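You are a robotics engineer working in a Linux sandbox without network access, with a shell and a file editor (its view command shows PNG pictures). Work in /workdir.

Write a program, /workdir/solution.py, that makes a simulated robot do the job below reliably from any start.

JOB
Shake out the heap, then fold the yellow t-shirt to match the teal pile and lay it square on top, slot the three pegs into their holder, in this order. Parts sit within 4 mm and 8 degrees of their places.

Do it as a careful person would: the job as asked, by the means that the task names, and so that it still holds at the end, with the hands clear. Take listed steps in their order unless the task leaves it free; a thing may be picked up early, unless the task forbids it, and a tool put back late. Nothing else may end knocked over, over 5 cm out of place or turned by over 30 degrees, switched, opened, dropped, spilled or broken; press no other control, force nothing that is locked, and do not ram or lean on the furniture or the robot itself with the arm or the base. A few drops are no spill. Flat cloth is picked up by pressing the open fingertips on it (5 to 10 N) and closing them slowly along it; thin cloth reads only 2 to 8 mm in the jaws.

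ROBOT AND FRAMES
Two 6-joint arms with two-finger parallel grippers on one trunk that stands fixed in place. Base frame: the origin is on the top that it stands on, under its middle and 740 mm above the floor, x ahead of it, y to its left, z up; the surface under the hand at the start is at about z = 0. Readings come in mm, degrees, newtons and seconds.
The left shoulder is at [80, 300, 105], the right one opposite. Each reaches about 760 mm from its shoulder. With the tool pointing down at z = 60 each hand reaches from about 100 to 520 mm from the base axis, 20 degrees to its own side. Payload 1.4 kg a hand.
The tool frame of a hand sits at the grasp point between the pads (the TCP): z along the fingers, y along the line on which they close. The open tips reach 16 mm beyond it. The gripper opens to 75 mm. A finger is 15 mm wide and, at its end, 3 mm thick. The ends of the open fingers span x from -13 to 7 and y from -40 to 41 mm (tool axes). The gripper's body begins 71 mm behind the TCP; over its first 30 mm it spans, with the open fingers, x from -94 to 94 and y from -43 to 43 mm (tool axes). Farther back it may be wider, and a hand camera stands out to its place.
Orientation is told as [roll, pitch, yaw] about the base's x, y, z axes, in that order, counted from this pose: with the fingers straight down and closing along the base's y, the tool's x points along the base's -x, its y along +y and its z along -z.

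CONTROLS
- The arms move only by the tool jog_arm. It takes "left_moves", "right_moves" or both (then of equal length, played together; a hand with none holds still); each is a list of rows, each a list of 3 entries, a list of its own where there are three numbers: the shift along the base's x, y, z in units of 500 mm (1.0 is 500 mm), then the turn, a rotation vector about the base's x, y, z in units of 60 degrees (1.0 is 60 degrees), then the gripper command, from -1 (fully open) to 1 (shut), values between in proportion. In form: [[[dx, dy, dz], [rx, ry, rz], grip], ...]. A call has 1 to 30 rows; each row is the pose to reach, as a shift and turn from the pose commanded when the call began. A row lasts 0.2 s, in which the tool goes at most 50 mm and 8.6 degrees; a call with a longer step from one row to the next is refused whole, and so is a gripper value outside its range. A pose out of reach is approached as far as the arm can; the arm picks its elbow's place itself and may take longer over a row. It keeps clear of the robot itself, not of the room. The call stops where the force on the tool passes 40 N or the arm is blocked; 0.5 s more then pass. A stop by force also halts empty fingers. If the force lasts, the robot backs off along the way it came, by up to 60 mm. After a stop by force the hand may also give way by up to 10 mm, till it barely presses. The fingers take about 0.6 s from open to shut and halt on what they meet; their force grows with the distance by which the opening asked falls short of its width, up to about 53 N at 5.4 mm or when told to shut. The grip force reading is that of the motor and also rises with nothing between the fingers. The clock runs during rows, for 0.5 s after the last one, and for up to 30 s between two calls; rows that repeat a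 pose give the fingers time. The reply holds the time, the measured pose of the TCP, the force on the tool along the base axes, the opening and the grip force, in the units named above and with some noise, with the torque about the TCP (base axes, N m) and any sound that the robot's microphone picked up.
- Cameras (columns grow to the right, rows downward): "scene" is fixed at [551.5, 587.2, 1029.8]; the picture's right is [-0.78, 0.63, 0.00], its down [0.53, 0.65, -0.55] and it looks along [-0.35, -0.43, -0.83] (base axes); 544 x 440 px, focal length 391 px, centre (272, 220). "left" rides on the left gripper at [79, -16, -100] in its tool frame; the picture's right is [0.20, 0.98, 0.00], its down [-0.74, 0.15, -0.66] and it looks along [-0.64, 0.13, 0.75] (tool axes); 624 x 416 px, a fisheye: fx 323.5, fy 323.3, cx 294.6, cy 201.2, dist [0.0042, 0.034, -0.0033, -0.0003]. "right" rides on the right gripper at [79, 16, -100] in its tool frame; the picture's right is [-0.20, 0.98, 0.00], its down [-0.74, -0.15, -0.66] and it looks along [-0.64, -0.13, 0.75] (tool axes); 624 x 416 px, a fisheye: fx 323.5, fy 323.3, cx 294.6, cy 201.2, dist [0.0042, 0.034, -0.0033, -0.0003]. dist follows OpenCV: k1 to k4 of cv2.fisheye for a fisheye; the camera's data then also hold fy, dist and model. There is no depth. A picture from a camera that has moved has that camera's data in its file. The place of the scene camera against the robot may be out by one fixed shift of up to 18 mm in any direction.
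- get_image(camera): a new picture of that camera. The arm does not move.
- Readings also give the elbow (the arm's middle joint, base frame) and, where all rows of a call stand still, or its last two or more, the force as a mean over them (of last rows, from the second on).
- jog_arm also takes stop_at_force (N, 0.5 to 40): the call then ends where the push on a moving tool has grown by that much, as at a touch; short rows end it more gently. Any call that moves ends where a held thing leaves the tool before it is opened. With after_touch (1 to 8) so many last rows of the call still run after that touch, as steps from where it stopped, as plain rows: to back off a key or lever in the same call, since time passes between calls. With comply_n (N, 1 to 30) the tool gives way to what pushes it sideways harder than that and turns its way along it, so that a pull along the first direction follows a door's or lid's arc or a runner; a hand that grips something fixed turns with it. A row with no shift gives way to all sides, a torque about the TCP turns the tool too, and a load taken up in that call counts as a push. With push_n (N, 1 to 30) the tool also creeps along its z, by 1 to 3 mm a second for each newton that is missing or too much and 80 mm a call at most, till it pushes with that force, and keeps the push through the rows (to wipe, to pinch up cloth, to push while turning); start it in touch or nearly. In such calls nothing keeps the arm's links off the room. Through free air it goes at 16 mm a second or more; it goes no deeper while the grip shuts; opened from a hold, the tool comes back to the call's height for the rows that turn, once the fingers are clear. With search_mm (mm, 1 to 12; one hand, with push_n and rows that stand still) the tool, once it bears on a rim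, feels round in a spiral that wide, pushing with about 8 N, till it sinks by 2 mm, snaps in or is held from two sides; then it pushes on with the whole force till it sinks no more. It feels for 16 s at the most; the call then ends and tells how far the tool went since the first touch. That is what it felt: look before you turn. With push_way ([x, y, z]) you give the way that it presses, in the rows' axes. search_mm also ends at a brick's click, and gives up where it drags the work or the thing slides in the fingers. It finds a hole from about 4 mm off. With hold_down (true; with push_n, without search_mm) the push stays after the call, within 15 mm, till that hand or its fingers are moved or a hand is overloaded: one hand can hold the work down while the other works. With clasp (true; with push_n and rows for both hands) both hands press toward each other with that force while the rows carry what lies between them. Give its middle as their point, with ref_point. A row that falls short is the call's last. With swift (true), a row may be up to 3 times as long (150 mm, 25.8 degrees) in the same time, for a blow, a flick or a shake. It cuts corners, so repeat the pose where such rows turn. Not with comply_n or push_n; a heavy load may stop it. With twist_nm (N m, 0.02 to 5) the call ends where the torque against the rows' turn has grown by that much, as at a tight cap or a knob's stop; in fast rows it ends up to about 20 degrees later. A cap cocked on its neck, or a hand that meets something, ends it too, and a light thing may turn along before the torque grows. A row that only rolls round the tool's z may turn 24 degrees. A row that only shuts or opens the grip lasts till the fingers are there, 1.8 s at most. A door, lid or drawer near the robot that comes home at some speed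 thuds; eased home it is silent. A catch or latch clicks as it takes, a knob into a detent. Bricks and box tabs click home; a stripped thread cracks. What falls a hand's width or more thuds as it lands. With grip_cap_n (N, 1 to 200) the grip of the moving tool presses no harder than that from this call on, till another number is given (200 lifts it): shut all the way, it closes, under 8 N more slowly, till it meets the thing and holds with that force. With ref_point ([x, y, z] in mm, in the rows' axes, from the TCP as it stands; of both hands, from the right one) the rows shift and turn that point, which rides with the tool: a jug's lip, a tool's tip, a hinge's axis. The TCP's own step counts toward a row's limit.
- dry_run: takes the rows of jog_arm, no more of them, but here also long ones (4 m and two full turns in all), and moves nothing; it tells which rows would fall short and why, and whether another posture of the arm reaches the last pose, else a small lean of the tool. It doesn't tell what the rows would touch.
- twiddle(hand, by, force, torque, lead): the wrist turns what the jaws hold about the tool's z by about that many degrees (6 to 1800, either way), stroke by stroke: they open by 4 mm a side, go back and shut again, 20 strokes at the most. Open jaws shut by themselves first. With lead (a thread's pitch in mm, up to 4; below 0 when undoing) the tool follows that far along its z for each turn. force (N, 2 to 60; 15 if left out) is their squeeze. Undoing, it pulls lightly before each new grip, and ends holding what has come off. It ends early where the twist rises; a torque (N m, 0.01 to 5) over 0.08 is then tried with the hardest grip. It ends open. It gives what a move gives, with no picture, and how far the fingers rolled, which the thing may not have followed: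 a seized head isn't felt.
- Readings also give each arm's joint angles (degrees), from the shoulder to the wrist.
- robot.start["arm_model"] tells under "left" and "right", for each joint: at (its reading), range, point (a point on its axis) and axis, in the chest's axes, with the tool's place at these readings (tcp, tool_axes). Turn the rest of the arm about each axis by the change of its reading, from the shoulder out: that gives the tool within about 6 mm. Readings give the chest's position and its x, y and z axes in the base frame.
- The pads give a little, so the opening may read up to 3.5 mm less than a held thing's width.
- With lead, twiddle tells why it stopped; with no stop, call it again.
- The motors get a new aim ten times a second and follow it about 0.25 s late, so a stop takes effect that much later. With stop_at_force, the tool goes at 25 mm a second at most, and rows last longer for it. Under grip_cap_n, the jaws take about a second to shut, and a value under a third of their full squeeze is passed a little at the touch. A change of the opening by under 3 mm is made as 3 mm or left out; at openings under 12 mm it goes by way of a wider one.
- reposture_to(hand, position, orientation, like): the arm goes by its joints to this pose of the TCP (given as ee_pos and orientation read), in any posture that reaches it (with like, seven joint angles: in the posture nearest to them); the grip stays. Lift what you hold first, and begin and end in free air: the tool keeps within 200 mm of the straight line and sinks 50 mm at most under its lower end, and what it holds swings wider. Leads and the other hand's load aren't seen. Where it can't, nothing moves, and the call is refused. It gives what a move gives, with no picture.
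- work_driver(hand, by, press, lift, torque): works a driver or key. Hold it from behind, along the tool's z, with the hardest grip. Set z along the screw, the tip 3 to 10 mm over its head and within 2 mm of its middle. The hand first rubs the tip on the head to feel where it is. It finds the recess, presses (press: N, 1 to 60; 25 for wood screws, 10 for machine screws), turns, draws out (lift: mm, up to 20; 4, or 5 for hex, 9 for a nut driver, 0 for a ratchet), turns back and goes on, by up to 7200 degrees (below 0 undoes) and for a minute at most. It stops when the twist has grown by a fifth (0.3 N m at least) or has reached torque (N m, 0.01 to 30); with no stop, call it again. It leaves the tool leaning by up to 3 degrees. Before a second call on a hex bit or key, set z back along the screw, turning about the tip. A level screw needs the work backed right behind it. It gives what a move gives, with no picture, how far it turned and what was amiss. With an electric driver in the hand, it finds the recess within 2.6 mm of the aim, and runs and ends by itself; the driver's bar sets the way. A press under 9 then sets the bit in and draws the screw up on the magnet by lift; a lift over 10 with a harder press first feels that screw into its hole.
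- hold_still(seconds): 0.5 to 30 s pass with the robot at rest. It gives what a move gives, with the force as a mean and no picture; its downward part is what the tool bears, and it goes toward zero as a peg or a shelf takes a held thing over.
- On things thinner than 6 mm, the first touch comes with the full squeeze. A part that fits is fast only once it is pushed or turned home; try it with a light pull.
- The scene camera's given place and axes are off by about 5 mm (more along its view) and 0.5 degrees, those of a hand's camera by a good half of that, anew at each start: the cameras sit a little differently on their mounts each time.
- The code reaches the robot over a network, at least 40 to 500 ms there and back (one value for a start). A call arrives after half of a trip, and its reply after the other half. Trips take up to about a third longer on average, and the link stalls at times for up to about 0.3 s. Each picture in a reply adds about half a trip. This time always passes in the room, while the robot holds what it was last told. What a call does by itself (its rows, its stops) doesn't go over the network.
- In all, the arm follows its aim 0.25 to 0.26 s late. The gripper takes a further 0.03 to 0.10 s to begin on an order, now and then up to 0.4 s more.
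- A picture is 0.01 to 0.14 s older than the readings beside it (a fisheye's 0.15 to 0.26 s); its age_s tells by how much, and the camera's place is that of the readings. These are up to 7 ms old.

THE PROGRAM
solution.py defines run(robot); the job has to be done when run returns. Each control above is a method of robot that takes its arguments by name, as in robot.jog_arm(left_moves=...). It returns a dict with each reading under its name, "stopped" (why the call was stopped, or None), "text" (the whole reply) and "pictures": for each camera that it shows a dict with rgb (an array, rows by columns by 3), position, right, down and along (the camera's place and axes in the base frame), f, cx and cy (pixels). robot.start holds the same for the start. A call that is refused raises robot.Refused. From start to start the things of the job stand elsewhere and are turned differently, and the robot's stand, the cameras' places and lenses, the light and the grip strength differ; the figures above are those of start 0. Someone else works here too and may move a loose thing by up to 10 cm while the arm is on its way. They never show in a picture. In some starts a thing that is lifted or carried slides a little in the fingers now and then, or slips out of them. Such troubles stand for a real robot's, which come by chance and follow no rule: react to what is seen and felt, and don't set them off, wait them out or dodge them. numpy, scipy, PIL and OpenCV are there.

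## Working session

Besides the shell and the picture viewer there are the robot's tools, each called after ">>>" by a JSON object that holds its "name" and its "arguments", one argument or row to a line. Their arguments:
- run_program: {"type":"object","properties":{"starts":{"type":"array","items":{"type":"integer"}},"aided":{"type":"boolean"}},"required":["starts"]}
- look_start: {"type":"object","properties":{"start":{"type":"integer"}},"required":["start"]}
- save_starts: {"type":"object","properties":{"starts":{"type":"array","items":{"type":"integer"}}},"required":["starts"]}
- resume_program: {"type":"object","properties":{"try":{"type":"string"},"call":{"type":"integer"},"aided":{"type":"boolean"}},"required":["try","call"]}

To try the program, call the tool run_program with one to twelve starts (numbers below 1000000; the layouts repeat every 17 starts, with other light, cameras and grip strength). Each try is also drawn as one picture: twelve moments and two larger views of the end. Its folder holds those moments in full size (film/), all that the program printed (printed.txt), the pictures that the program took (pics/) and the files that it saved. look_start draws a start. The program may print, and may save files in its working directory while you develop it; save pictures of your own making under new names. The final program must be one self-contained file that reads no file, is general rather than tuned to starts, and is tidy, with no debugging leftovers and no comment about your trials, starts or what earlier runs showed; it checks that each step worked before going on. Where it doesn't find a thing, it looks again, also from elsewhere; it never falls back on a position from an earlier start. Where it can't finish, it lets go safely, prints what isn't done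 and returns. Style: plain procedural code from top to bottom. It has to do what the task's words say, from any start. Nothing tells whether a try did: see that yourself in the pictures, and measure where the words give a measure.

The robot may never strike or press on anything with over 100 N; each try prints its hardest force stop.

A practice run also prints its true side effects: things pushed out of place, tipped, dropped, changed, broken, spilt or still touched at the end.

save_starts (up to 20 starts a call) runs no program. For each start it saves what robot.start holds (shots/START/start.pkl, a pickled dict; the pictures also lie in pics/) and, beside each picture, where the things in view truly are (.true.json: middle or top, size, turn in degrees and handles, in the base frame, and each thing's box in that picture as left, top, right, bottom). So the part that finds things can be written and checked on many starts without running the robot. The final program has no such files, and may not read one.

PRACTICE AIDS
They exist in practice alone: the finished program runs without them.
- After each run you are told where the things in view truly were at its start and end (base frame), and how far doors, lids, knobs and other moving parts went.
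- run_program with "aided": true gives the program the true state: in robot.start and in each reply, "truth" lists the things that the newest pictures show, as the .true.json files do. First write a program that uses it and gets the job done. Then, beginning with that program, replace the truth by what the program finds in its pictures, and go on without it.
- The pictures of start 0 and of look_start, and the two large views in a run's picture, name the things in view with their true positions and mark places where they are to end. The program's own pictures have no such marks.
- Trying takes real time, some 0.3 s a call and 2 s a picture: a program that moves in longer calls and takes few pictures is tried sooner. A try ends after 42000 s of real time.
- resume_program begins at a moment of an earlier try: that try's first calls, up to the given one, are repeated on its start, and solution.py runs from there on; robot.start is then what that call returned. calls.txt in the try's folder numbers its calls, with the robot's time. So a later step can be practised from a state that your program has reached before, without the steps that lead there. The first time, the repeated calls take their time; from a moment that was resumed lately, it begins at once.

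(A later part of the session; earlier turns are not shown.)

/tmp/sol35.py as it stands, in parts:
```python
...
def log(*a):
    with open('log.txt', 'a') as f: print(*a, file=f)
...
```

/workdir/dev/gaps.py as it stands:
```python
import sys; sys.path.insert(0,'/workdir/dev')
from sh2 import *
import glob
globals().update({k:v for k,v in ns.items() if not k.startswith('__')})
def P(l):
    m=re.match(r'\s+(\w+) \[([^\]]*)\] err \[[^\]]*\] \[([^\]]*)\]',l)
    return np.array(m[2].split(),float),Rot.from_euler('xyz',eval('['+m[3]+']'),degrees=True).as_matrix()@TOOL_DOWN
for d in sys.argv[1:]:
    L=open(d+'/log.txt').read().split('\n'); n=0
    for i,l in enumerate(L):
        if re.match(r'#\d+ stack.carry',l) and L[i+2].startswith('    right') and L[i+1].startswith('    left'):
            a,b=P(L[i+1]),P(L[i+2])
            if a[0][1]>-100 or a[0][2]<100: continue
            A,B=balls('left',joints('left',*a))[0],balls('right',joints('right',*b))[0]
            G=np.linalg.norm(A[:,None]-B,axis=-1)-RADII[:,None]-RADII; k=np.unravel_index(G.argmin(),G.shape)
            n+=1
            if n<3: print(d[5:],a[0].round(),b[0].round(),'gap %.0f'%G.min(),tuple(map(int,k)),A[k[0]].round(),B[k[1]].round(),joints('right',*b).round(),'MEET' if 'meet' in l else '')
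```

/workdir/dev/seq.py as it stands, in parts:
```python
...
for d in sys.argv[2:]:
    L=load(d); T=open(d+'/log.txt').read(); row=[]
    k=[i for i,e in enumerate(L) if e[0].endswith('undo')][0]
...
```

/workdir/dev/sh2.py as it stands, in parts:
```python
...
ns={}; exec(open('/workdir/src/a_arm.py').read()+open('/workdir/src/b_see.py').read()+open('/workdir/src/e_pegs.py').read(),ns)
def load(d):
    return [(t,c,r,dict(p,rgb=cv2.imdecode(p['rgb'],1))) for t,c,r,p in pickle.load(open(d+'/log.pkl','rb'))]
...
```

```bash
cd /workdir; grep -E "^#" runs/03[3-5]_start*/log.txt | grep -E "leant|blocked|stopped|REFUSED|struck|hit" | sed 's/runs\///; s/\/log.txt//; s/fold_and_stack.//; s/; the commanded pose is now the measured one//' | cut -c1-420
```

```text
033_start7:#17 shake_out.take_heap t 19.4 wall 109 stopped in row 3 (right hand): the force on the tool passed its limit at 40 N (the readings are from after the stop) 
033_start8:#275 shake_out.shake_and_lay.carry t 441.3 wall 8989 stopped in row 1 (right hand): the held thing left the tool 
034_start17:#71 shake_out.shake_and_lay t 129.5 wall 2509 stopped in row 3 (right hand): the held thing left the tool 
034_start21:#162 slot_pegs.set_down.touch_down t 185.6 wall 1092 stopped in row 1 (right hand): the held thing left the tool 
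034_start21:#190 slot_pegs.insert_peg.corner_first t 216.7 wall 1226 stopped in row 7 (right hand): the force on the tool passed its limit at 40 N (the readings are from after the stop) ['right hand out of reach, approached as far as the arm can: row 6 (row 6: joint 4 at its end (1 is at the shoulder); short by 0.0 mm and 0.0 degrees)']
034_start25:#161 stack.carry t 248.9 wall 3487 stopped in row 1 (left hand): the arm was blocked (arm near the other arm) 
034_start25:#162 stack.carry t 249.6 wall 3506 stopped in row 1 (left hand): the arm was blocked (arm near the other arm) ['right hand out of reach, approached as far as the arm can: row 1 (row 1: the arm would meet the other arm; short by 4.0 mm and 2.0 degrees)']
034_start25:#213 shake_out.lay_crosswise t 344.6 wall 6046 stopped in row 29 (left hand): the held thing left the tool 
034_start25:#305 shake_out.lay_in_lane t 511.2 wall 7987 stopped in row 1 (left hand): the arm was blocked (arm near the other arm) ['left hand out of reach, approached as far as the arm can: row 1 (row 1: the arm would meet the other arm; short by 14.0 mm and 7.0 degrees)', 'right hand out of reach, approached as far as the arm can: row 1 (row 1: the arm would meet the other arm; short by 20.0 mm and 14.0 degrees)']
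034_start25:#308 shake_out.lay_in_lane t 512.1 wall 7993 stopped in row 1 (left hand): the arm was blocked (arm near the other arm) ['left hand out of reach, approached as far as the arm can: row 1 (row 1: the arm would meet the other arm; short by 7.0 mm and 2.0 degrees)', 'right hand out of reach, approached as far as the arm can: row 1 (row 1: the arm would meet the other arm; short by 8.0 mm and 4.0 degrees)']
034_start5:#60 shake_out.take_heap t 100.6 wall 2018  ['right hand out of reach, approached as far as the arm can: row 4 (row 4: the arm would meet the other arm; short by 16.0 mm and 12.0 degrees)', 'the left forearm leant on something, up to 24 N']
034_start5:#61 shake_out.take_heap t 101.9 wall 2055 stopped in row 3 (right hand): the force on the tool passed its limit at 42 N (the readings are from after the stop) (hand on the other arm) ['the left forearm leant on something, up to 39 N', 'hardest press of base, trunk or arm so far: 38 N']
035_start46:#284 shake_out.shake.shake_and_lay t 437.2 wall 4312 stopped in row 5 (left hand): the held thing left the tool 
035_start58:#19 shake_out.shake t 31.3 wall 183 stopped in row 7 (right hand): the held thing left the tool 
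035_start59:#185 fold_in_half.fold t 336.7 wall 3673 stopped in row 22 (left hand): the arm was blocked (arm near the other arm) ['the left forearm leant on something, up to 16 N']
035_start59:#186 fold_in_half.fold t 338.1 wall 3708  ['left hand out of reach, approached as far as the arm can: row 3 (row 3: the arm would meet the other arm; short by 3.0 mm and 3.0 degrees)', 'the right forearm leant on something, up to 6 N']
035_start59:#187 fold_in_half.fold t 338.9 wall 3731 stopped in row 1 (left hand): the arm was blocked (forearm on the other arm) ['left hand out of reach, approached as far as the arm can: row 1 (row 1: the arm would meet the other arm; short by 5.0 mm and 3.0 degrees)', 'the right forearm leant on something, up to 4 N']
035_start59:#211 stack.carry t 385.6 wall 4677 stopped in row 2 (left hand): the arm was blocked (arm near the other arm) 
035_start59:#212 stack.carry t 386.5 wall 4709 stopped in row 1 (left hand): the arm was blocked (arm near the other arm) 
```

```bash
cd /workdir; awk '/^#204/{f=1} /^#230/{exit} f' runs/035_start59/log.txt | grep -v TRUTH | cut -c1-250; awk '/^#178/{f=1} /^#186/{exit} f' runs/035_start59/log.txt | grep -v TRUTH | cut -c1-250; grep -h "  half aside" runs/03[345]_start*/log.txt | awk '{printf "%s ", $5}'
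```

```text
#178 fold_and_stack.fold_in_half.take t 319.7 wall 3218  
    left [526.3 126.5  11. ] err [ 4. -3.  2.] [-12.1, -19.4, -19.4] F [6.5, -1.7, 0.9] w 44.9
    right [529.2 -20.8  13.9] err [-0. -1.  2.] [14.1, -32.0, 38.5] F [1.2, 1.0, 1.4] w 44.9
#179 fold_and_stack.fold_in_half.take t 322.4 wall 3277  
    left [521.1 106.7   5.3] err [ 3.  0. -1.] [-12.1, -20.4, -19.2] F [4.8, 1.7, 10.1] w 3.1
    right [523.3  -3.7   0.7] err [10.  2. -9.] [13.2, -34.5, 39.6] F [3.4, -1.7, 8.3] w 0.0
MISS ['right']
#180 fold_and_stack.fold_in_half.take t 324.5 wall 3330  
    right [530.1 -25.8  52.1] err [-12.  -4. -10.] [13.6, -33.1, 38.7] F [6.5, 2.9, 0.6] w 16.0
  room 0.1 [45.]
#181 fold_and_stack.fold_in_half.take t 325.9 wall 3366  
    right [522.5 -30.7  66.1] err [2. 0. 1.] [13.7, -31.7, 39.2] F [5.1, 3.1, 1.4] w 52.0
  refine right [549. -16.] guess [-15. -10.] shift [-15.  -5.] agreed 0.9
    snap 1
  room 0.1 [44.]
#183 fold_and_stack.fold_in_half.take t 327.6 wall 3420  
    right [526.5 -12.5  14.8] err [ 0. -1.  2.] [14.3, -33.1, 39.3] F [-0.3, 0.8, 1.5] w 52.0
#184 fold_and_stack.fold_in_half.take t 331.1 wall 3521  
    right [517.3  10.9   2.1] err [10.  6. -7.] [14.3, -36.3, 39.5] F [5.2, 0.7, 7.0] w 3.1
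  half aside 8.0 span 95.0 length 441.0 line 204.0
  fold left start [521. 106.   5.] goal [106.  43.  24.]
  fold right start [517.  11.   2.] goal [141. -46.  24.]
#185 fold_and_stack.fold_in_half.fold t 336.7 wall 3673 stopped in row 22 (left hand): the arm was blocked (arm near the other arm); the commanded pose is now the measured one ['the left forearm leant on something, up to 16 N']
    left [114.4  47.2  41.7] err [ 9.  5. 18.] [7.0, -25.4, -136.8] F [1.1, 0.3, -1.2] w 2.7
    right [142.  -50.5  34.9] err [ 1. -4. 11.] [-0.3, -29.6, 142.2] F [-1.8, -0.9, -1.6] w 2.7
105.0 84.0 118.0 102.0 102.0 119.0 118.0 117.0 91.0 118.0 100.0 99.0 99.0 96.0 107.0 100.0 114.0 87.0 113.0 108.0 100.0 113.0 99.0 113.0 92.0 104.0 95.0 108.0 110.0 125.0 86.0 
```

```bash
cd /workdir; cat /tmp/v1.py; cat /tmp/gaps.py; python /tmp/v1.py /tmp/a.png runs/035_start{46,65,59,54,60,51}; python -c "
import cv2
for f in 'a': print(cv2.imread('/tmp/%s.png'%f).shape)"
```

```text
import sys; sys.path.insert(0,'/workdir/dev')
from sh2 import *
rows=[]
for d in sys.argv[2:]:
    L=load(d); r=[]
    fl=[e for e in L if 'fold_sides.see_shirt' in e[0]][:1]+[e for e in L if 'sharpened' in e[0]][:2]
    for t,c,rr,p in fl: r.append(label(tv(p,(380,10),(250,260 if c=='scene' else (230 if len(r)==1 else 130)),1.6,6),'%s #%d'%(d.split('start')[-1],rr['n'])))
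    for t,c,rr,p in [e for e in L if 'fold_in_half.see_folded' in e[0]][:1]: r.append(tv(p,(210,0),(150,130),0.96,18))
    rows.append(r)
cv2.imwrite(sys.argv[1],tile(rows),[1,88])
import sys,re,glob,collections; sys.path.insert(0,'/workdir/dev')
from sh2 import ns,np
from scipy.spatial.transform import Rotation as Rot
G=collections.defaultdict(list); F=collections.defaultdict(list)
for d in sorted(glob.glob('runs/03[234]_*')):
    P={}; tag=None; fly=None
    def flush():
        if tag and len(P)==2:
            b=[ns['balls'](h,ns['joints'](h,*P[h])) for h in ('left','right')]
            G[tag[1]].append((round(float(ns['gap'](*b)[0])),d[5:]+tag[0]))
    for l in open(d+'/log.txt'):
        m=re.match(r'(#\d+) (\S+)',l)
        if m:
            flush(); tag=(m[1],m[2].replace('fold_and_stack.',''))
            if fly is not None: F[tag[1]].append((fly,d[5:]+tag[0])); fly=None
        m=re.match(r'  fly \[(.*)\]',l)
        if m: fly=min(map(int,m[1].split(',')))
        m=re.match(r'    (left|right) \[(.*?)\] err \[.*?\] \[(.*?)\]',l)
        if m: P[m[1]]=(np.array(m[2].split(),float),Rot.from_euler('xyz',[float(v) for v in m[3].split(',')],degrees=True).as_matrix()@ns['TOOL_DOWN'])
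for t,v in G.items():
    v.sort()
    if v[0][0]<45: print('gap',t,len(v),v[:5])
for t,v in F.items():
    v.sort(reverse=True)
    if v[0][0]>-25: print('fly',t,len(v),v[:5])
(1884, 1049, 3)
```

View /tmp/a.png

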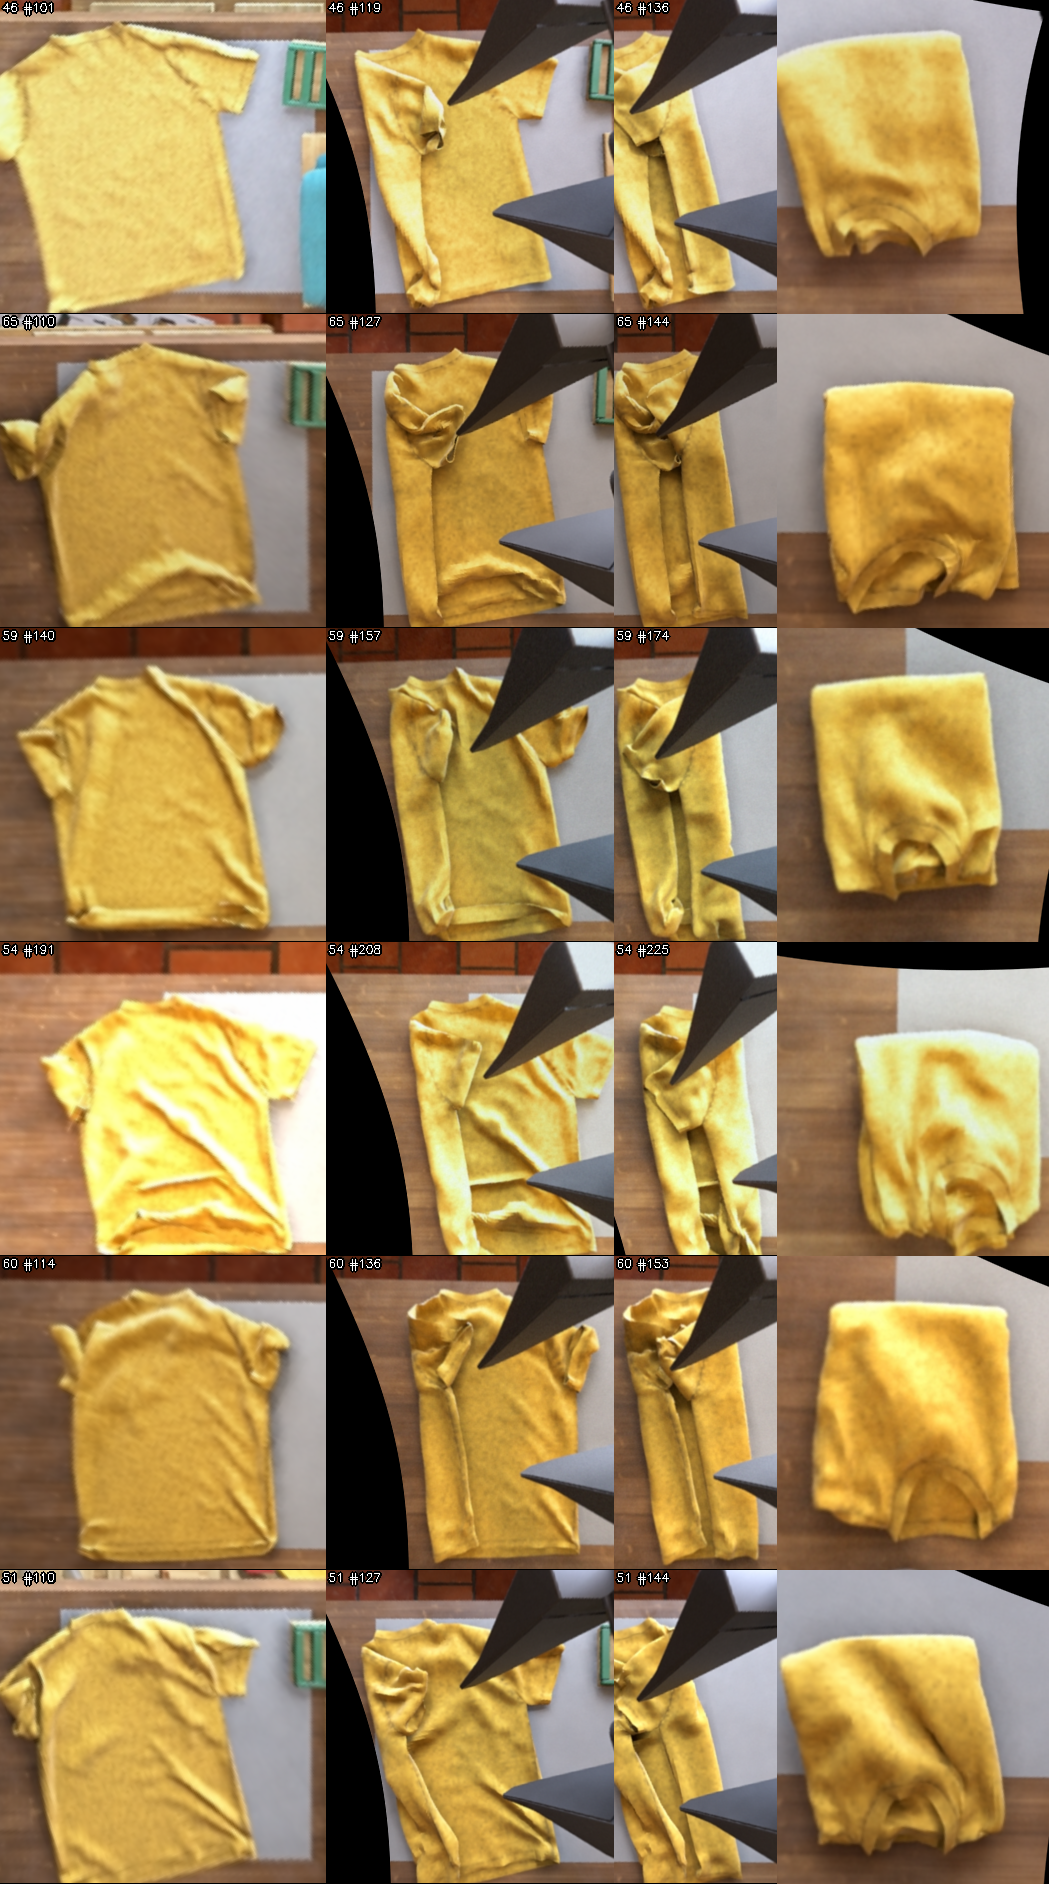

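```bash
cd /workdir; grep -n "^#2[01][0-9] " -A3 runs/035_start59/log.txt | grep -v TRUTH | sed -n '18,75p' | cut -c1-230; grep "  stack {" runs/035_start*/log.txt | sed 's/array//g' | cut -c10-220
```

```text
569-    right [247.9 -32.   39.2] err [ 1. -3. -7.] [18.0, 3.0, 2.8] F [-0.4, -0.7, -1.5] w 6.8
570-  TRIAL [5.1, 6.8]
--
572:#208 fold_and_stack.stack.carry t 378.9 wall 4412  
573-    left [211.9  15.3 202.9] err [ 1.  2. -4.] [-59.1, -30.9, 10.0] F [-2.6, -0.2, -2.9] w 4.8
574-    right [222.7 -85.2 207.9] err [ 2. -1.  1.] [29.1, -26.5, 4.0] F [-0.9, -0.2, -2.8] w 6.5
575:#209 fold_and_stack.stack.carry t 383.8 wall 4604  
576-    left [ 205.9 -422.7  213.2] err [ 0. -6.  2.] [-103.7, -31.2, 8.9] F [-2.4, 5.2, -0.6] w 4.8
577-    right [ 203.5 -515.7  207.1] err [-2.  3.  0.] [-39.1, -26.8, 6.9] F [1.0, -0.1, 1.4] w 6.1
--
580:#211 fold_and_stack.stack.carry t 385.6 wall 4677 stopped in row 2 (left hand): the arm was blocked (arm near the other arm); the commanded pose is now the measured one 
581-    left [ 206.9 -422.7  208.4] err [-107.   -9.  137.] [-103.2, -30.9, 8.7] F [-0.8, 3.4, -0.9] w 4.8
582-    right [ 203.5 -514.   204.8] err [-110.    2.  138.] [-37.6, -26.6, 6.9] F [-0.9, -1.1, 2.0] w 6.1
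583:#212 fold_and_stack.stack.carry t 386.5 wall 4709 stopped in row 1 (left hand): the arm was blocked (arm near the other arm); the commanded pose is now the measured one 
584-    left [ 207.  -423.   205.7] err [-107.   -9.  135.] [-102.6, -30.8, 8.4] F [-0.9, 2.1, 0.4] w 4.8
585-    right [ 203.6 -512.8  203.9] err [-110.    3.  137.] [-37.2, -26.5, 7.0] F [0.1, -0.8, 1.5] w 6.1
586:#213 fold_and_stack.stack.carry t 387.4 wall 4738  ['left hand out of reach, approached as far as the arm can: row 1 (row 1: the arm would meet the other arm; short by 6.0 mm and 1.0 degrees)', 'right hand out of reach, approa
587-    left [ 207.  -423.   205.8] err [-107.   -9.  135.] [-102.6, -30.8, 8.4] F [-0.5, 2.0, -1.4] w 4.8
588-    right [ 203.9 -513.3  202.7] err [-110.    2.  136.] [-36.1, -26.6, 6.5] F [-0.1, 0.9, -2.1] w 6.1
589:#214 fold_and_stack.stack.carry t 388.4 wall 4773  ['left hand out of reach, approached as far as the arm can: row 1 (row 1: the arm would meet the other arm; short by 7.0 mm and 1.0 degrees)', 'right hand out of reach, approa
590-    left [ 207.  -423.   205.8] err [-107.   -9.  135.] [-102.6, -30.8, 8.4] F [-1.0, 1.7, -0.4] w 4.8
591-    right [ 203.9 -513.3  202.8] err [-110.    2.  136.] [-36.1, -26.6, 6.5] F [0.5, 1.1, -1.7] w 6.1
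592:#215 fold_and_stack.stack.carry t 389.4 wall 4806  ['left hand out of reach, approached as far as the arm can: row 1 (row 1: the arm would meet the other arm; short by 8.0 mm and 1.0 degrees)', 'right hand out of reach, approa
593-    left [ 207.  -423.   205.8] err [-107.   -9.  135.] [-102.6, -30.8, 8.4] F [-0.2, 1.1, -0.7] w 4.8
594-    right [ 203.9 -513.3  202.9] err [-110.    2.  136.] [-36.1, -26.6, 6.5] F [0.9, 1.4, -2.3] w 6.1
595:#216 fold_and_stack.stack.carry t 390.3 wall 4833  ['left hand out of reach, approached as far as the arm can: row 1 (row 1: the arm would meet the other arm; short by 7.0 mm and 1.0 degrees)', 'right hand out of reach, approa
596-    left [ 207.  -423.   205.9] err [-107.   -9.  135.] [-102.6, -30.8, 8.4] F [-1.1, 1.3, -1.0] w 4.8
597-    right [ 203.9 -513.3  202.9] err [-110.    2.  136.] [-36.1, -26.6, 6.5] F [0.3, 1.5, -1.6] w 6.1
598:#217 fold_and_stack.stack.carry t 391.3 wall 4858  ['left hand out of reach, approached as far as the arm can: row 1 (row 1: the arm would meet the other arm; short by 7.0 mm and 1.0 degrees)', 'right hand out of reach, approa
599-    left [ 207.  -423.   205.9] err [-107.   -9.  135.] [-102.6, -30.8, 8.4] F [-0.4, 1.3, -0.8] w 4.8
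600-    right [ 203.9 -513.3  203. ] err [-110.    2.  136.] [-36.1, -26.6, 6.5] F [-0.1, 1.0, -1.1] w 6.1
601:#218 fold_and_stack.stack.carry t 392.2 wall 4884  ['left hand out of reach, approached as far as the arm can: row 1 (row 1: the arm would meet the other arm; short by 8.0 mm and 2.0 degrees)', 'right hand out of reach, approa
602-    left [ 207.  -423.   205.9] err [-107.   -9.  135.] [-102.6, -30.8, 8.4] F [-0.4, 2.5, -0.9] w 4.8
603-    right [ 203.9 -513.4  203. ] err [-110.    2.  136.] [-36.1, -26.6, 6.5] F [0.8, 0.1, -1.3] w 6.1
604:#219 fold_and_stack.stack.carry t 393.1 wall 4912  ['left hand out of reach, approached as far as the arm can: row 1 (row 1: the arm would meet the other arm; short by 11.0 mm and 2.0 degrees)', 'right hand out of reach, appro
605-    left [ 207. -423.  206.] err [-107.   -9.  135.] [-102.6, -30.8, 8.4] F [-0.6, 1.6, -0.4] w 4.8
606-    right [ 203.9 -513.4  203. ] err [-110.    2.  136.] [-36.1, -26.6, 6.5] F [-0.2, 1.6, -1.3] w 6.1
607-#220 fold_and_stack.stack.carry t 394.2 wall 4949  ['right hand out of reach, approached as far as the arm can: row 1 (row 1: the arm would meet the other arm; short by 14.0 mm and 7.0 degrees)']
start46/log.txt:  stack {'left': (([251.,  97.]), ([ 326., -259.]), 7.1), 'right': (([265., -10.]), ([ 322., -371.]), 4.5)} span 108.0 hang 137 aside 4.0
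start47/log.txt:  stack {'left': (([280.,  53.]), ([ 339., -450.]), 6.8), 'right': (([281., -55.]), ([ 328., -562.]), 6.5)} span 107.0 hang 156 aside -9.0
start47/log.txt:  stack {'left': (([270.,  59.]), ([ 340., -446.]), 4.8), 'right': (([271., -46.]), ([ 329., -555.]), 6.1)} span 106.0 hang 157 aside -3.0
start50/log.txt:  stack {'left': (([277.,  52.]), ([ 328., -375.]), 6.5), 'right': (([266., -57.]), ([ 335., -489.]), 5.3)} span 110.0 hang 162 aside 1.0
start51/log.txt:  stack {'left': (([227.,  75.]), ([ 323., -311.]), 5.2), 'right': (([229., -27.]), ([ 316., -417.]), 6.3)} span 102.0 hang 136 aside -2.0
start54/log.txt:  stack {'left': (([205.,  14.]), ([ 325., -455.]), 6.9), 'right': (([207., -83.]), ([ 314., -556.]), 4.5)} span 96.0 hang 143 aside -2.0
start57/log.txt:  stack {'left': (([275.,  56.]), ([ 361., -419.]), 6.5), 'right': (([267., -38.]), ([ 346., -517.]), 8.0)} span 94.0 hang 155 aside 12.0
start59/log.txt:  stack {'left': (([238.,  64.]), ([ 314., -414.]), 5.1), 'right': (([248., -32.]), ([ 314., -516.]), 6.8)} span 97.0 hang 132 aside 6.0
start60/log.txt:  stack {'left': (([254.,  42.]), ([ 344., -409.]), 4.8), 'right': (([256., -64.]), ([ 326., -518.]), 6.2)} span 106.0 hang 158 aside -8.0
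start61/log.txt:  stack {'left': (([258.,  61.]), ([ 340., -424.]), 7.0), 'right': (([249., -50.]), ([ 329., -540.]), 4.9)} span 112.0 hang 145 aside 4.0
start62/log.txt:  stack {'left': (([244.,  40.]), ([ 321., -393.]), 6.5), 'right': (([243., -75.]), ([ 330., -512.]), 6.5)} span 115.0 hang 157 aside -5.0
start65/log.txt:  stack {'left': (([237.,  64.]), ([ 320., -291.]), 6.2), 'right': (([233., -54.]), ([ 317., -414.]), 5.3)} span 118.0 hang 151 aside 9.0
```

```bash
cd /workdir; cat > /tmp/g2.py <<'E'
import sys,re,glob; sys.path.insert(0,'/workdir/dev')
from sh2 import ns,np
from scipy.spatial.transform import Rotation as Rot
for pat in ('stack.carry','fold_in_half.fold'):
  print(pat)
  for d in sorted(glob.glob('runs/03[345]_*')):
    T=open(d+'/log.txt').read()
    B=re.findall(r'#(\d+) \S*%s t [^\n]*?wall \d+ ([^\n]*)\n    left \[(.*?)\] err \[(.*?)\] \[(.*?)\][^\n]*\n    right \[(.*?)\] err \[(.*?)\] \[(.*?)\]'%pat,T)
    if pat=='stack.carry': B=[b for b in B if float(b[2].split()[1])<-200 and float(b[2].split()[2])>150][:1]
    else: B=B[:1]
    for b in B:
        P={h:(np.array(p.split(),float),Rot.from_euler('xyz',[float(v) for v in o.split(',')],degrees=True).as_matrix()@ns['TOOL_DOWN']) for h,p,o in (('left',b[2],b[4]),('right',b[5],b[7]))}
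        Q={h:ns['joints'](h,*P[h]) for h in P}
        a,c=[ns['balls'](h,Q[h])[0] for h in P]
        D=np.linalg.norm(a[:,None]-c,axis=-1)-ns['RADII'][:,None]-ns['RADII']
        o=np.dstack(np.unravel_index(np.argsort(D.ravel()),D.shape))[0][:3]
        print(d[5:],'span %.0f'%np.linalg.norm(P['left'][0]-P['right'][0]),[(int(i),int(j),round(D[i,j])) for i,j in o],P['right'][0].round(),'L',b[4],'R',b[7],'qR',Q['right'].round().astype(int) if pat[0]=='s' else '','BLOCK' if re.search(pat+r' t [^\n]*blocked',T) else '')
E
python /tmp/g2.py
```

```text
stack.carry
033_start0 span 101 [(13, 0, 48), (14, 0, 78), (16, 16, 82)] [ 210. -408.  223.] L -80.9, -31.8, 4.9 R -9.3, -25.5, 3.9 qR [-37 -30 101  83   9 -37] 
033_start1 span 86 [(13, 0, 46), (16, 10, 49), (16, 16, 63)] [ 209. -524.  231.] L -106.9, -37.4, 12.7 R -31.8, -28.4, 7.1 qR [-53 -30 108  60   5 -50] 
033_start10 span 132 [(13, 0, 38), (10, 0, 89), (14, 0, 92)] [ 214. -534.  211.] L -96.5, -33.1, 3.0 R -22.8, -24.7, 2.2 qR [-54 -21 103  65   6 -50] 
033_start11 span 114 [(13, 0, 40), (16, 10, 56), (16, 11, 60)] [ 196. -512.  205.] L -106.8, -38.7, 15.3 R -38.7, -23.2, 8.4 qR [-46 -38 120  54  -7 -48] 
033_start15 span 116 [(13, 0, 39), (10, 0, 88), (16, 10, 93)] [ 223. -535.  214.] L -98.6, -34.1, 5.2 R -13.5, -27.9, 2.4 qR [-60 -13  95  72  17 -55] 
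033_start2 span 124 [(13, 0, 47), (16, 10, 88), (6, 0, 89)] [ 209. -566.  225.] L -109.9, -38.5, 13.8 R -22.4, -30.6, 1.9 qR [-64 -17  99  64  16 -55] 
033_start3 span 102 [(13, 0, 46), (16, 10, 72), (6, 0, 79)] [ 206. -554.  222.] L -109.5, -35.6, 16.0 R -23.8, -30.8, 6.3 qR [-65 -20 102  64  18 -59] 
033_start4 span 126 [(13, 0, 38), (16, 11, 56), (16, 10, 57)] [ 184. -528.  218.] L -99.6, -36.5, 4.3 R -48.0, -23.8, 7.1 qR [-45 -42 125  47 -14 -48] 
033_start6 span 122 [(13, 0, 37), (10, 0, 73), (14, 0, 86)] [ 220. -537.  219.] L -100.6, -36.9, 6.9 R 1.3, -27.1, -7.8 qR [-64  -2  82  86  23 -54] 
033_start7 span 100 [(16, 10, 46), (13, 0, 51), (16, 11, 54)] [ 194. -543.  230.] L -107.6, -32.7, 11.5 R -42.7, -29.6, 5.5 qR [-53 -37 118  48  -2 -48] 
033_start8 span 94 [(16, 10, 48), (13, 0, 48), (16, 15, 63)] [ 219. -506.  227.] L -107.3, -31.5, 8.4 R -33.5, -25.3, 7.8 qR [-43 -31 110  60  -4 -45] 
033_start9 span 117 [(13, 0, 41), (16, 10, 60), (16, 11, 61)] [ 191. -495.  223.] L -84.9, -30.8, -0.5 R -39.8, -27.7, 1.6 qR [-39 -41 118  58 -15 -36] 
034_start14 span 106 [(13, 0, 53), (14, 0, 76), (16, 10, 76)] [ 196. -405.  231.] L -87.5, -31.6, 6.5 R -15.7, -27.3, -0.7 qR [-31 -36 103  81  -1 -27] 
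034_start18 span 93 [(16, 10, 39), (13, 0, 48), (16, 15, 52)] [ 210. -530.  234.] L -103.1, -35.0, 12.2 R -43.9, -28.2, 9.7 qR [-47 -37 117  49  -6 -48] 
034_start2 span 113 [(13, 0, 47), (6, 0, 68), (16, 10, 73)] [ 204. -566.  228.] L -112.0, -37.1, 20.8 R -25.8, -29.0, 0.3 qR [-62 -19 101  62  11 -52] 
034_start25 span 95 [(13, 0, 46), (16, 10, 50), (16, 15, 65)] [ 214. -511.  221.] L -107.4, -29.7, 8.7 R -34.2, -24.5, 8.9 qR [-45 -32 112  59  -3 -48] BLOCK
034_start29 span 89 [(13, 0, 64), (16, 16, 70), (16, 10, 78)] [ 208. -373.  209.] L -80.4, -29.7, 6.3 R -4.6, -26.5, 2.6 qR [-31 -34 106  83  10 -30] 
034_start32 span 92 [(13, 0, 44), (16, 10, 68), (16, 16, 71)] [ 221. -524.  220.] L -101.9, -33.2, 9.8 R -22.1, -27.6, 5.4 qR [-55 -22 102  66  11 -52] 
034_start5 span 108 [(13, 0, 41), (16, 10, 63), (16, 11, 79)] [ 207. -521.  213.] L -102.8, -32.9, 7.0 R -29.1, -25.6, 0.7 qR [-49 -28 110  60  -1 -44] 
035_start46 span 108 [(16, 16, 89), (13, 0, 90), (16, 10, 96)] [ 208. -368.  212.] L -80.7, -28.8, 4.4 R -4.4, -27.1, 3.4 qR [-29 -34 105  83  10 -29] 
035_start47 span 108 [(13, 0, 45), (16, 10, 63), (16, 11, 70)] [ 199. -553.  229.] L -108.9, -34.3, 13.5 R -34.2, -31.3, 5.9 qR [-62 -29 110  55  10 -53] 
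035_start50 span 106 [(13, 0, 44), (16, 10, 55), (16, 11, 59)] [ 199. -496.  235.] L -103.9, -35.2, 0.3 R -37.2, -20.2, 13.1 qR [-42 -35 111  64  -7 -51] 
035_start51 span 106 [(13, 0, 40), (14, 0, 73), (10, 0, 77)] [ 203. -413.  212.] L -80.4, -31.8, 4.9 R -8.5, -24.4, 3.0 qR [-40 -30 103  83  10 -39] 
035_start54 span 102 [(13, 0, 46), (16, 10, 63), (6, 0, 69)] [ 197. -550.  215.] L -108.3, -35.9, 17.3 R -28.4, -26.7, 2.6 qR [-59 -24 107  60   7 -53] 
035_start57 span 97 [(13, 0, 36), (16, 10, 65), (16, 16, 75)] [ 216. -502.  232.] L -93.6, -31.2, 6.1 R -23.4, -28.6, -2.4 qR [-48 -26 103  67   2 -39] 
035_start59 span 93 [(16, 10, 42), (13, 0, 47), (16, 15, 56)] [ 204. -516.  207.] L -103.7, -31.2, 8.9 R -39.1, -26.8, 6.9 qR [-46 -38 121  51  -6 -45] BLOCK
035_start60 span 108 [(13, 0, 36), (16, 10, 64), (16, 11, 76)] [ 198. -501.  233.] L -90.4, -30.9, -1.6 R -29.3, -26.9, -2.8 qR [-46 -31 106  66  -5 -38] 
035_start61 span 110 [(13, 0, 43), (16, 10, 71), (16, 11, 73)] [ 209. -528.  219.] L -98.7, -32.4, 3.1 R -28.5, -24.5, 5.3 qR [-52 -26 107  62   3 -50] 
035_start62 span 112 [(16, 15, 34), (16, 11, 35), (16, 10, 36)] [ 200. -522.  228.] L -106.2, -35.4, 9.4 R -57.0, -23.5, 17.4 qR [-40 -48 130  39 -16 -53] 
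035_start65 span 117 [(13, 0, 50), (14, 0, 73), (10, 0, 81)] [ 191. -411.  227.] L -87.1, -31.3, 6.4 R -15.8, -26.1, -0.8 qR [-34 -36 104  81   0 -29] 
fold_in_half.fold
033_start0 span 105 [(15, 12, 35), (7, 6, 37), (12, 11, 37)] [124. -50.  15.] L 6.7, -10.3, -142.7 R 10.0, -37.7, 138.6 qR  
033_start1 span 89 [(10, 12, 36), (7, 11, 36), (12, 11, 42)] [159. -38.  13.] L 14.5, 3.6, -150.2 R 0.2, -31.0, 140.1 qR  
033_start10 span 123 [(10, 11, 40), (10, 12, 41), (15, 11, 42)] [126. -48.  15.] L 6.8, 2.4, -146.1 R 47.2, -18.2, 97.4 qR  
033_start11 span 107 [(10, 12, 43), (12, 11, 49), (7, 11, 49)] [119. -68.  14.] L 15.6, -9.1, -150.1 R 35.2, -30.5, 105.3 qR  
033_start15 span 105 [(15, 12, 41), (12, 11, 42), (7, 11, 42)] [151. -56.  17.] L 17.2, 7.0, -149.0 R -4.7, -22.3, 141.2 qR  
033_start2 span 122 [(7, 12, 43), (12, 12, 43), (15, 12, 46)] [151. -73.  17.] L 11.5, -6.0, -142.6 R 4.1, -28.4, 138.9 qR  
033_start3 span 118 [(7, 12, 39), (7, 11, 41), (12, 11, 46)] [135. -54.  17.] L 8.2, -4.1, -143.7 R 11.7, -39.0, 131.3 qR  
033_start4 span 121 [(7, 12, 39), (7, 11, 42), (15, 12, 45)] [144. -78.  18.] L 13.9, 2.1, -149.5 R 3.4, -25.7, 136.7 qR  
033_start6 span 95 [(14, 12, 42), (10, 12, 48), (10, 11, 52)] [134. -45.  14.] L 10.4, -6.5, -145.6 R 44.5, -28.7, 101.3 qR  
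033_start7 span 122 [(7, 12, 43), (12, 12, 48), (15, 12, 49)] [129. -79.  17.] L 14.4, -4.2, -151.5 R 6.4, -28.8, 140.7 qR  
033_start8 span 105 [(7, 12, 47), (12, 11, 49), (12, 12, 50)] [120. -33.  15.] L 13.6, -2.6, -141.8 R 1.1, -40.7, 136.6 qR  
033_start9 span 103 [(7, 6, 30), (15, 12, 32), (12, 11, 33)] [135. -55.  13.] L 6.5, -3.9, -147.8 R 4.6, -31.0, 138.8 qR  
034_start14 span 100 [(7, 6, 43), (7, 12, 46), (12, 11, 46)] [123. -49.  16.] L 7.0, -27.6, -148.2 R 17.9, -38.4, 128.7 qR  
034_start18 span 103 [(7, 11, 38), (15, 12, 41), (12, 11, 41)] [124. -54.  14.] L 14.8, 0.9, -150.4 R 7.2, -33.2, 132.7 qR  
034_start2 span 111 [(12, 11, 40), (7, 11, 43), (10, 12, 49)] [134. -63.  15.] L 10.7, -7.5, -146.6 R 12.1, -32.7, 124.8 qR  
034_start25 span 104 [(12, 11, 40), (15, 12, 46), (7, 11, 49)] [124. -38.  16.] L 9.8, -10.2, -143.1 R 7.3, -34.9, 135.6 qR  
034_start29 span 114 [(12, 12, 30), (12, 11, 36), (15, 12, 38)] [151. -37.  15.] L 3.3, -10.5, -125.4 R 5.2, -37.2, 145.7 qR  
034_start32 span 94 [(12, 11, 43), (15, 12, 44), (10, 12, 45)] [149. -54.  13.] L 15.8, -4.8, -149.0 R -0.8, -30.4, 140.7 qR  
034_start5 span 116 [(12, 11, 40), (7, 11, 42), (7, 12, 43)] [144. -56.  18.] L 12.7, -3.7, -141.5 R 7.0, -30.8, 133.6 qR  
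035_start46 span 110 [(7, 12, 39), (12, 12, 43), (7, 11, 47)] [155. -31.  15.] L 6.8, -2.2, -131.3 R -2.5, -40.9, 149.7 qR  
035_start47 span 103 [(12, 11, 41), (7, 12, 45), (7, 11, 45)] [150. -48.  14.] L 12.7, -2.6, -141.6 R 5.4, -38.3, 136.9 qR  
035_start50 span 104 [(12, 12, 33), (7, 12, 34), (15, 12, 38)] [136. -50.  16.] L 11.3, -6.6, -139.7 R 0.0, -33.7, 145.2 qR  
035_start51 span 115 [(10, 12, 33), (7, 11, 39), (14, 12, 44)] [121. -49.  16.] L 3.8, -8.5, -145.4 R 43.8, -32.2, 112.2 qR  
035_start54 span 92 [(12, 12, 24), (15, 12, 38), (7, 5, 41)] [109. -84.  17.] L 12.9, -30.1, -148.8 R 14.0, -43.7, 139.4 qR  
035_start57 span 110 [(7, 11, 37), (12, 11, 42), (15, 12, 48)] [134. -50.  13.] L 16.7, 4.6, -140.0 R 8.9, -36.1, 133.4 qR  
035_start59 span 102 [(12, 12, 14), (7, 7, 24), (15, 12, 33)] [142. -50.  35.] L 7.0, -25.4, -136.8 R -0.3, -29.6, 142.2 qR  BLOCK
035_start60 span 106 [(15, 12, 25), (12, 11, 25), (7, 6, 31)] [113. -64.  16.] L 7.7, -6.4, -141.4 R 16.8, -39.0, 130.5 qR  
035_start61 span 114 [(7, 6, 41), (15, 12, 43), (10, 12, 45)] [166. -58.  16.] L 11.0, -3.5, -149.6 R -6.0, -20.2, 145.6 qR  
035_start62 span 128 [(7, 12, 45), (12, 12, 53), (15, 12, 54)] [119. -79.  18.] L 12.1, -5.6, -153.9 R 10.3, -32.7, 140.5 qR  
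035_start65 span 85 [(15, 11, 34), (10, 11, 38), (14, 12, 40)] [132. -34.  18.] L 5.5, -23.9, -139.1 R 41.8, -18.7, 95.6 qR  
```

```bash
cd /workdir; grep -n "^#22[0-9] " -A2 runs/035_start59/log.txt | grep -v TRUTH | head -24 | cut -c1-330; echo; grep "^#16[0-6] " -A2 runs/034_start25/log.txt | cut -c1-330; sed -n 211,221p runs/035_start59/calls.txt | cut -c1-400; python - <<'E'
import sys; sys.path.insert(0,'/workdir/dev')
from sh2 import *
L=load('runs/035_start59')
for t,c,r,p in L:
    if r['n']==210:
        print({k:v for k,v in r.items() if 'joint' in k or 'elbow' in k or 'pos' in k or 'orient' in k})
        u,v=ns['project'](p,np.array([150,-400,200.])); u,v=int(u),int(v)
        cv2.imwrite('/tmp/a.png',cv2.resize(p['rgb'][max(0,v-90):v+110,max(0,u-110):u+130,::-1],None,fx=4,fy=4,interpolation=cv2.INTER_CUBIC))
E
```

```text
607:#220 fold_and_stack.stack.carry t 394.2 wall 4949  ['right hand out of reach, approached as far as the arm can: row 1 (row 1: the arm would meet the other arm; short by 14.0 mm and 7.0 degrees)']
608-    left [ 214.9 -421.1  196. ] err [-99.  -7. 125.] [-100.6, -30.5, 8.4] F [1.1, -5.0, 0.1] w 4.8
609-    right [ 203.9 -513.4  203.1] err [-110.    2.  136.] [-36.1, -26.6, 6.5] F [-0.2, 1.1, -1.3] w 6.1
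610:#221 fold_and_stack.stack.carry t 395.1 wall 4988  ['left hand out of reach, approached as far as the arm can: row 1 (row 1: the arm would meet the other arm; short by 9.0 mm and 1.0 degrees)', 'right hand out of reach, approached as far as the arm can: row 1 (row 1: the arm would meet the other arm; short by 18.0 mm and 7.0
611-    left [ 218.4 -420.6  190.9] err [-96.  -7. 120.] [-99.4, -30.4, 8.2] F [-1.6, 4.0, -0.3] w 4.8
612-    right [ 205.  -513.5  199.8] err [-109.    2.  133.] [-34.9, -26.6, 6.3] F [0.0, 1.0, -1.8] w 6.1
613:#222 fold_and_stack.stack.carry t 396.1 wall 5025  ['right hand out of reach, approached as far as the arm can: row 1 (row 1: the arm would meet the other arm; short by 11.0 mm and 5.0 degrees)']
614-    left [ 228.6 -419.   177.8] err [-86.  -5. 107.] [-97.7, -29.9, 8.2] F [0.2, -1.1, 1.6] w 4.8
615-    right [ 208.  -512.9  195.8] err [-106.    3.  129.] [-32.5, -26.4, 6.0] F [-0.8, 0.9, -1.9] w 6.1
616:#223 fold_and_stack.stack.carry t 399.1 wall 5202  
617-    left [ 311.6 -415.1   73.8] err [-3. -1.  3.] [-86.7, -2.6, 10.0] F [-3.4, 6.1, 1.5] w 4.8
618-    right [ 313.5 -518.1   69.6] err [-0. -2.  3.] [17.3, -5.5, 5.9] F [-2.8, 2.1, -1.9] w 5.1
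619:#224 fold_and_stack.stack.let_go t 401.3 wall 5323  
620-    left [ 304.9 -368.2  137.6] err [ 2.  1. -5.] [-85.8, -1.9, 10.0] F [2.1, -4.7, -1.8] w 22.4
621:#225 fold_and_stack.stack.let_go t 403.5 wall 5422  
622-    right [ 318.9 -564.8  129. ] err [ 0. -0. -3.] [5.2, -13.4, 4.6] F [1.2, -0.1, -1.6] w 23.1
623-  fly [-40, -28, -28, -20, -20]
624:#226 fold_and_stack.stack.fly t 405.8 wall 5437  
625-    left [328.3 150.7 146.2] err [-2.  1. -4.] [-1.8, -15.6, 1.9] F [1.9, -2.1, 2.4] w 22.4
626-  fly [-40, -28, -28, -20, -20]
627:#227 fold_and_stack.stack_fault.see_folded t 407.9 wall 5444  
628-    right [ 352.8 -483.9  342.5] err [-1. -0.  2.] [-34.7, 31.5, 65.3] F [1.8, 0.0, 2.2] w 12.9
629:#228 fold_and_stack.stack_fault.see_folded t 408.8 wall 5448  
630-    right [ 352.8 -484.   342.5] err [ 0. -0. -0.] [-34.7, 31.5, 65.3] F [2.0, -0.1, 3.0] w 12.9

#160 fold_and_stack.stack.carry t 248.2 wall 3466  ['left hand out of reach, approached as far as the arm can: row 1 (row 1: the arm would meet the other arm; short by 13.0 mm and 1.0 degrees)', 'right hand out of reach, approached as far as the arm can: row 1 (row 1: the arm would meet the other arm; short by 8.0 mm and 4.0 deg
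    left [ 219.9 -410.5  189.6] err [-116.   -5.  119.] [-96.8, -28.9, 9.5] F [-0.8, -0.7, 1.1] w 5.1
    right [ 221.  -514.5  176.5] err [-115.   -3.  110.] [-29.7, -25.8, 7.8] F [0.5, 2.5, -1.3] w 6.2
#161 fold_and_stack.stack.carry t 248.9 wall 3487 stopped in row 1 (left hand): the arm was blocked (arm near the other arm); the commanded pose is now the measured one 
    left [ 219.6 -410.5  187.6] err [-116.   -5.  117.] [-96.4, -28.8, 9.2] F [0.6, -1.9, -0.2] w 5.1
    right [ 221.4 -512.   174.8] err [-114.   -1.  108.] [-28.9, -26.0, 7.6] F [0.7, 1.4, 0.7] w 6.2
#162 fold_and_stack.stack.carry t 249.6 wall 3506 stopped in row 1 (left hand): the arm was blocked (arm near the other arm); the commanded pose is now the measured one ['right hand out of reach, approached as far as the arm can: row 1 (row 1: the arm would meet the other arm; short by 4.0 mm and 2.0 degrees)']
    left [ 219.2 -410.6  186.3] err [-117.   -5.  115.] [-96.1, -28.8, 9.1] F [-0.3, -1.2, -0.9] w 5.1
    right [ 221.6 -510.5  174.5] err [-114.    1.  108.] [-28.6, -26.0, 7.6] F [-0.1, 1.1, -0.3] w 6.2
#163 fold_and_stack.stack.carry t 252.2 wall 3624  
    left [ 333.7 -406.4   74.9] err [-2. -1.  4.] [-88.8, -2.8, 11.7] F [-4.8, 7.6, 0.7] w 5.1
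    right [ 333.6 -511.2   69. ] err [-2. -0.  2.] [13.1, -2.9, 4.9] F [-3.4, 2.4, 0.8] w 5.3
#164 fold_and_stack.stack.let_go t 254.2 wall 3730  
    left [ 327.4 -359.3  140.2] err [ 3.  1. -4.] [-88.2, -2.1, 11.8] F [3.7, -6.5, -0.5] w 23.0
#165 fold_and_stack.stack.let_go t 256.1 wall 3831  
    right [ 333.1 -559.   128.1] err [ 3. -1. -3.] [3.8, -10.6, 3.6] F [0.8, -2.6, -1.2] w 23.2
  fly [-40, -28, -28, -20, -20]
#166 fold_and_stack.stack.fly t 258.3 wall 3838  
    left [330.9 152.9 148.9] err [ 1.  3. -1.] [-2.0, -17.9, 2.0] F [2.1, -0.9, 1.3] w 23.0
  fly [-40, -28, -28, -20, -20]
211 385.6 s jog_arm
212 386.5 s jog_arm
213 387.4 s jog_arm
214 388.4 s jog_arm
215 389.4 s jog_arm
216 390.3 s jog_arm
217 391.3 s jog_arm
218 392.2 s jog_arm
219 393.1 s jog_arm
220 394.2 s jog_arm
221 395.1 s jog_arm
{'left_ee_pos': [185.4, -408.1, 233.7], 'left_orientation': [-103.7, -31.2, 8.9], 'left_joint angles': [73.7, 56.9, 0.0, 56.5, -35.5, 75.7, 61.1], 'left_elbow': [128.0, 68.9, 249.0], 'right_ee_pos': [193.0, -510.3, 222.7], 'right_orientation': [-39.1, -26.8, 6.9], 'right_joint angles': [-47.0, -37.0, 0.0, 119.0, 52.0, 95.1, -46.3], 'right_elbow': [-35.1, -198.0, 316.0], "left joints allow a turn about the tool's z of": [170.0, -50.0], "right joints allow a turn about the tool's z of": [180.0, -70.0], 'chest position': [0.1, -0.1, 104.9]}
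```

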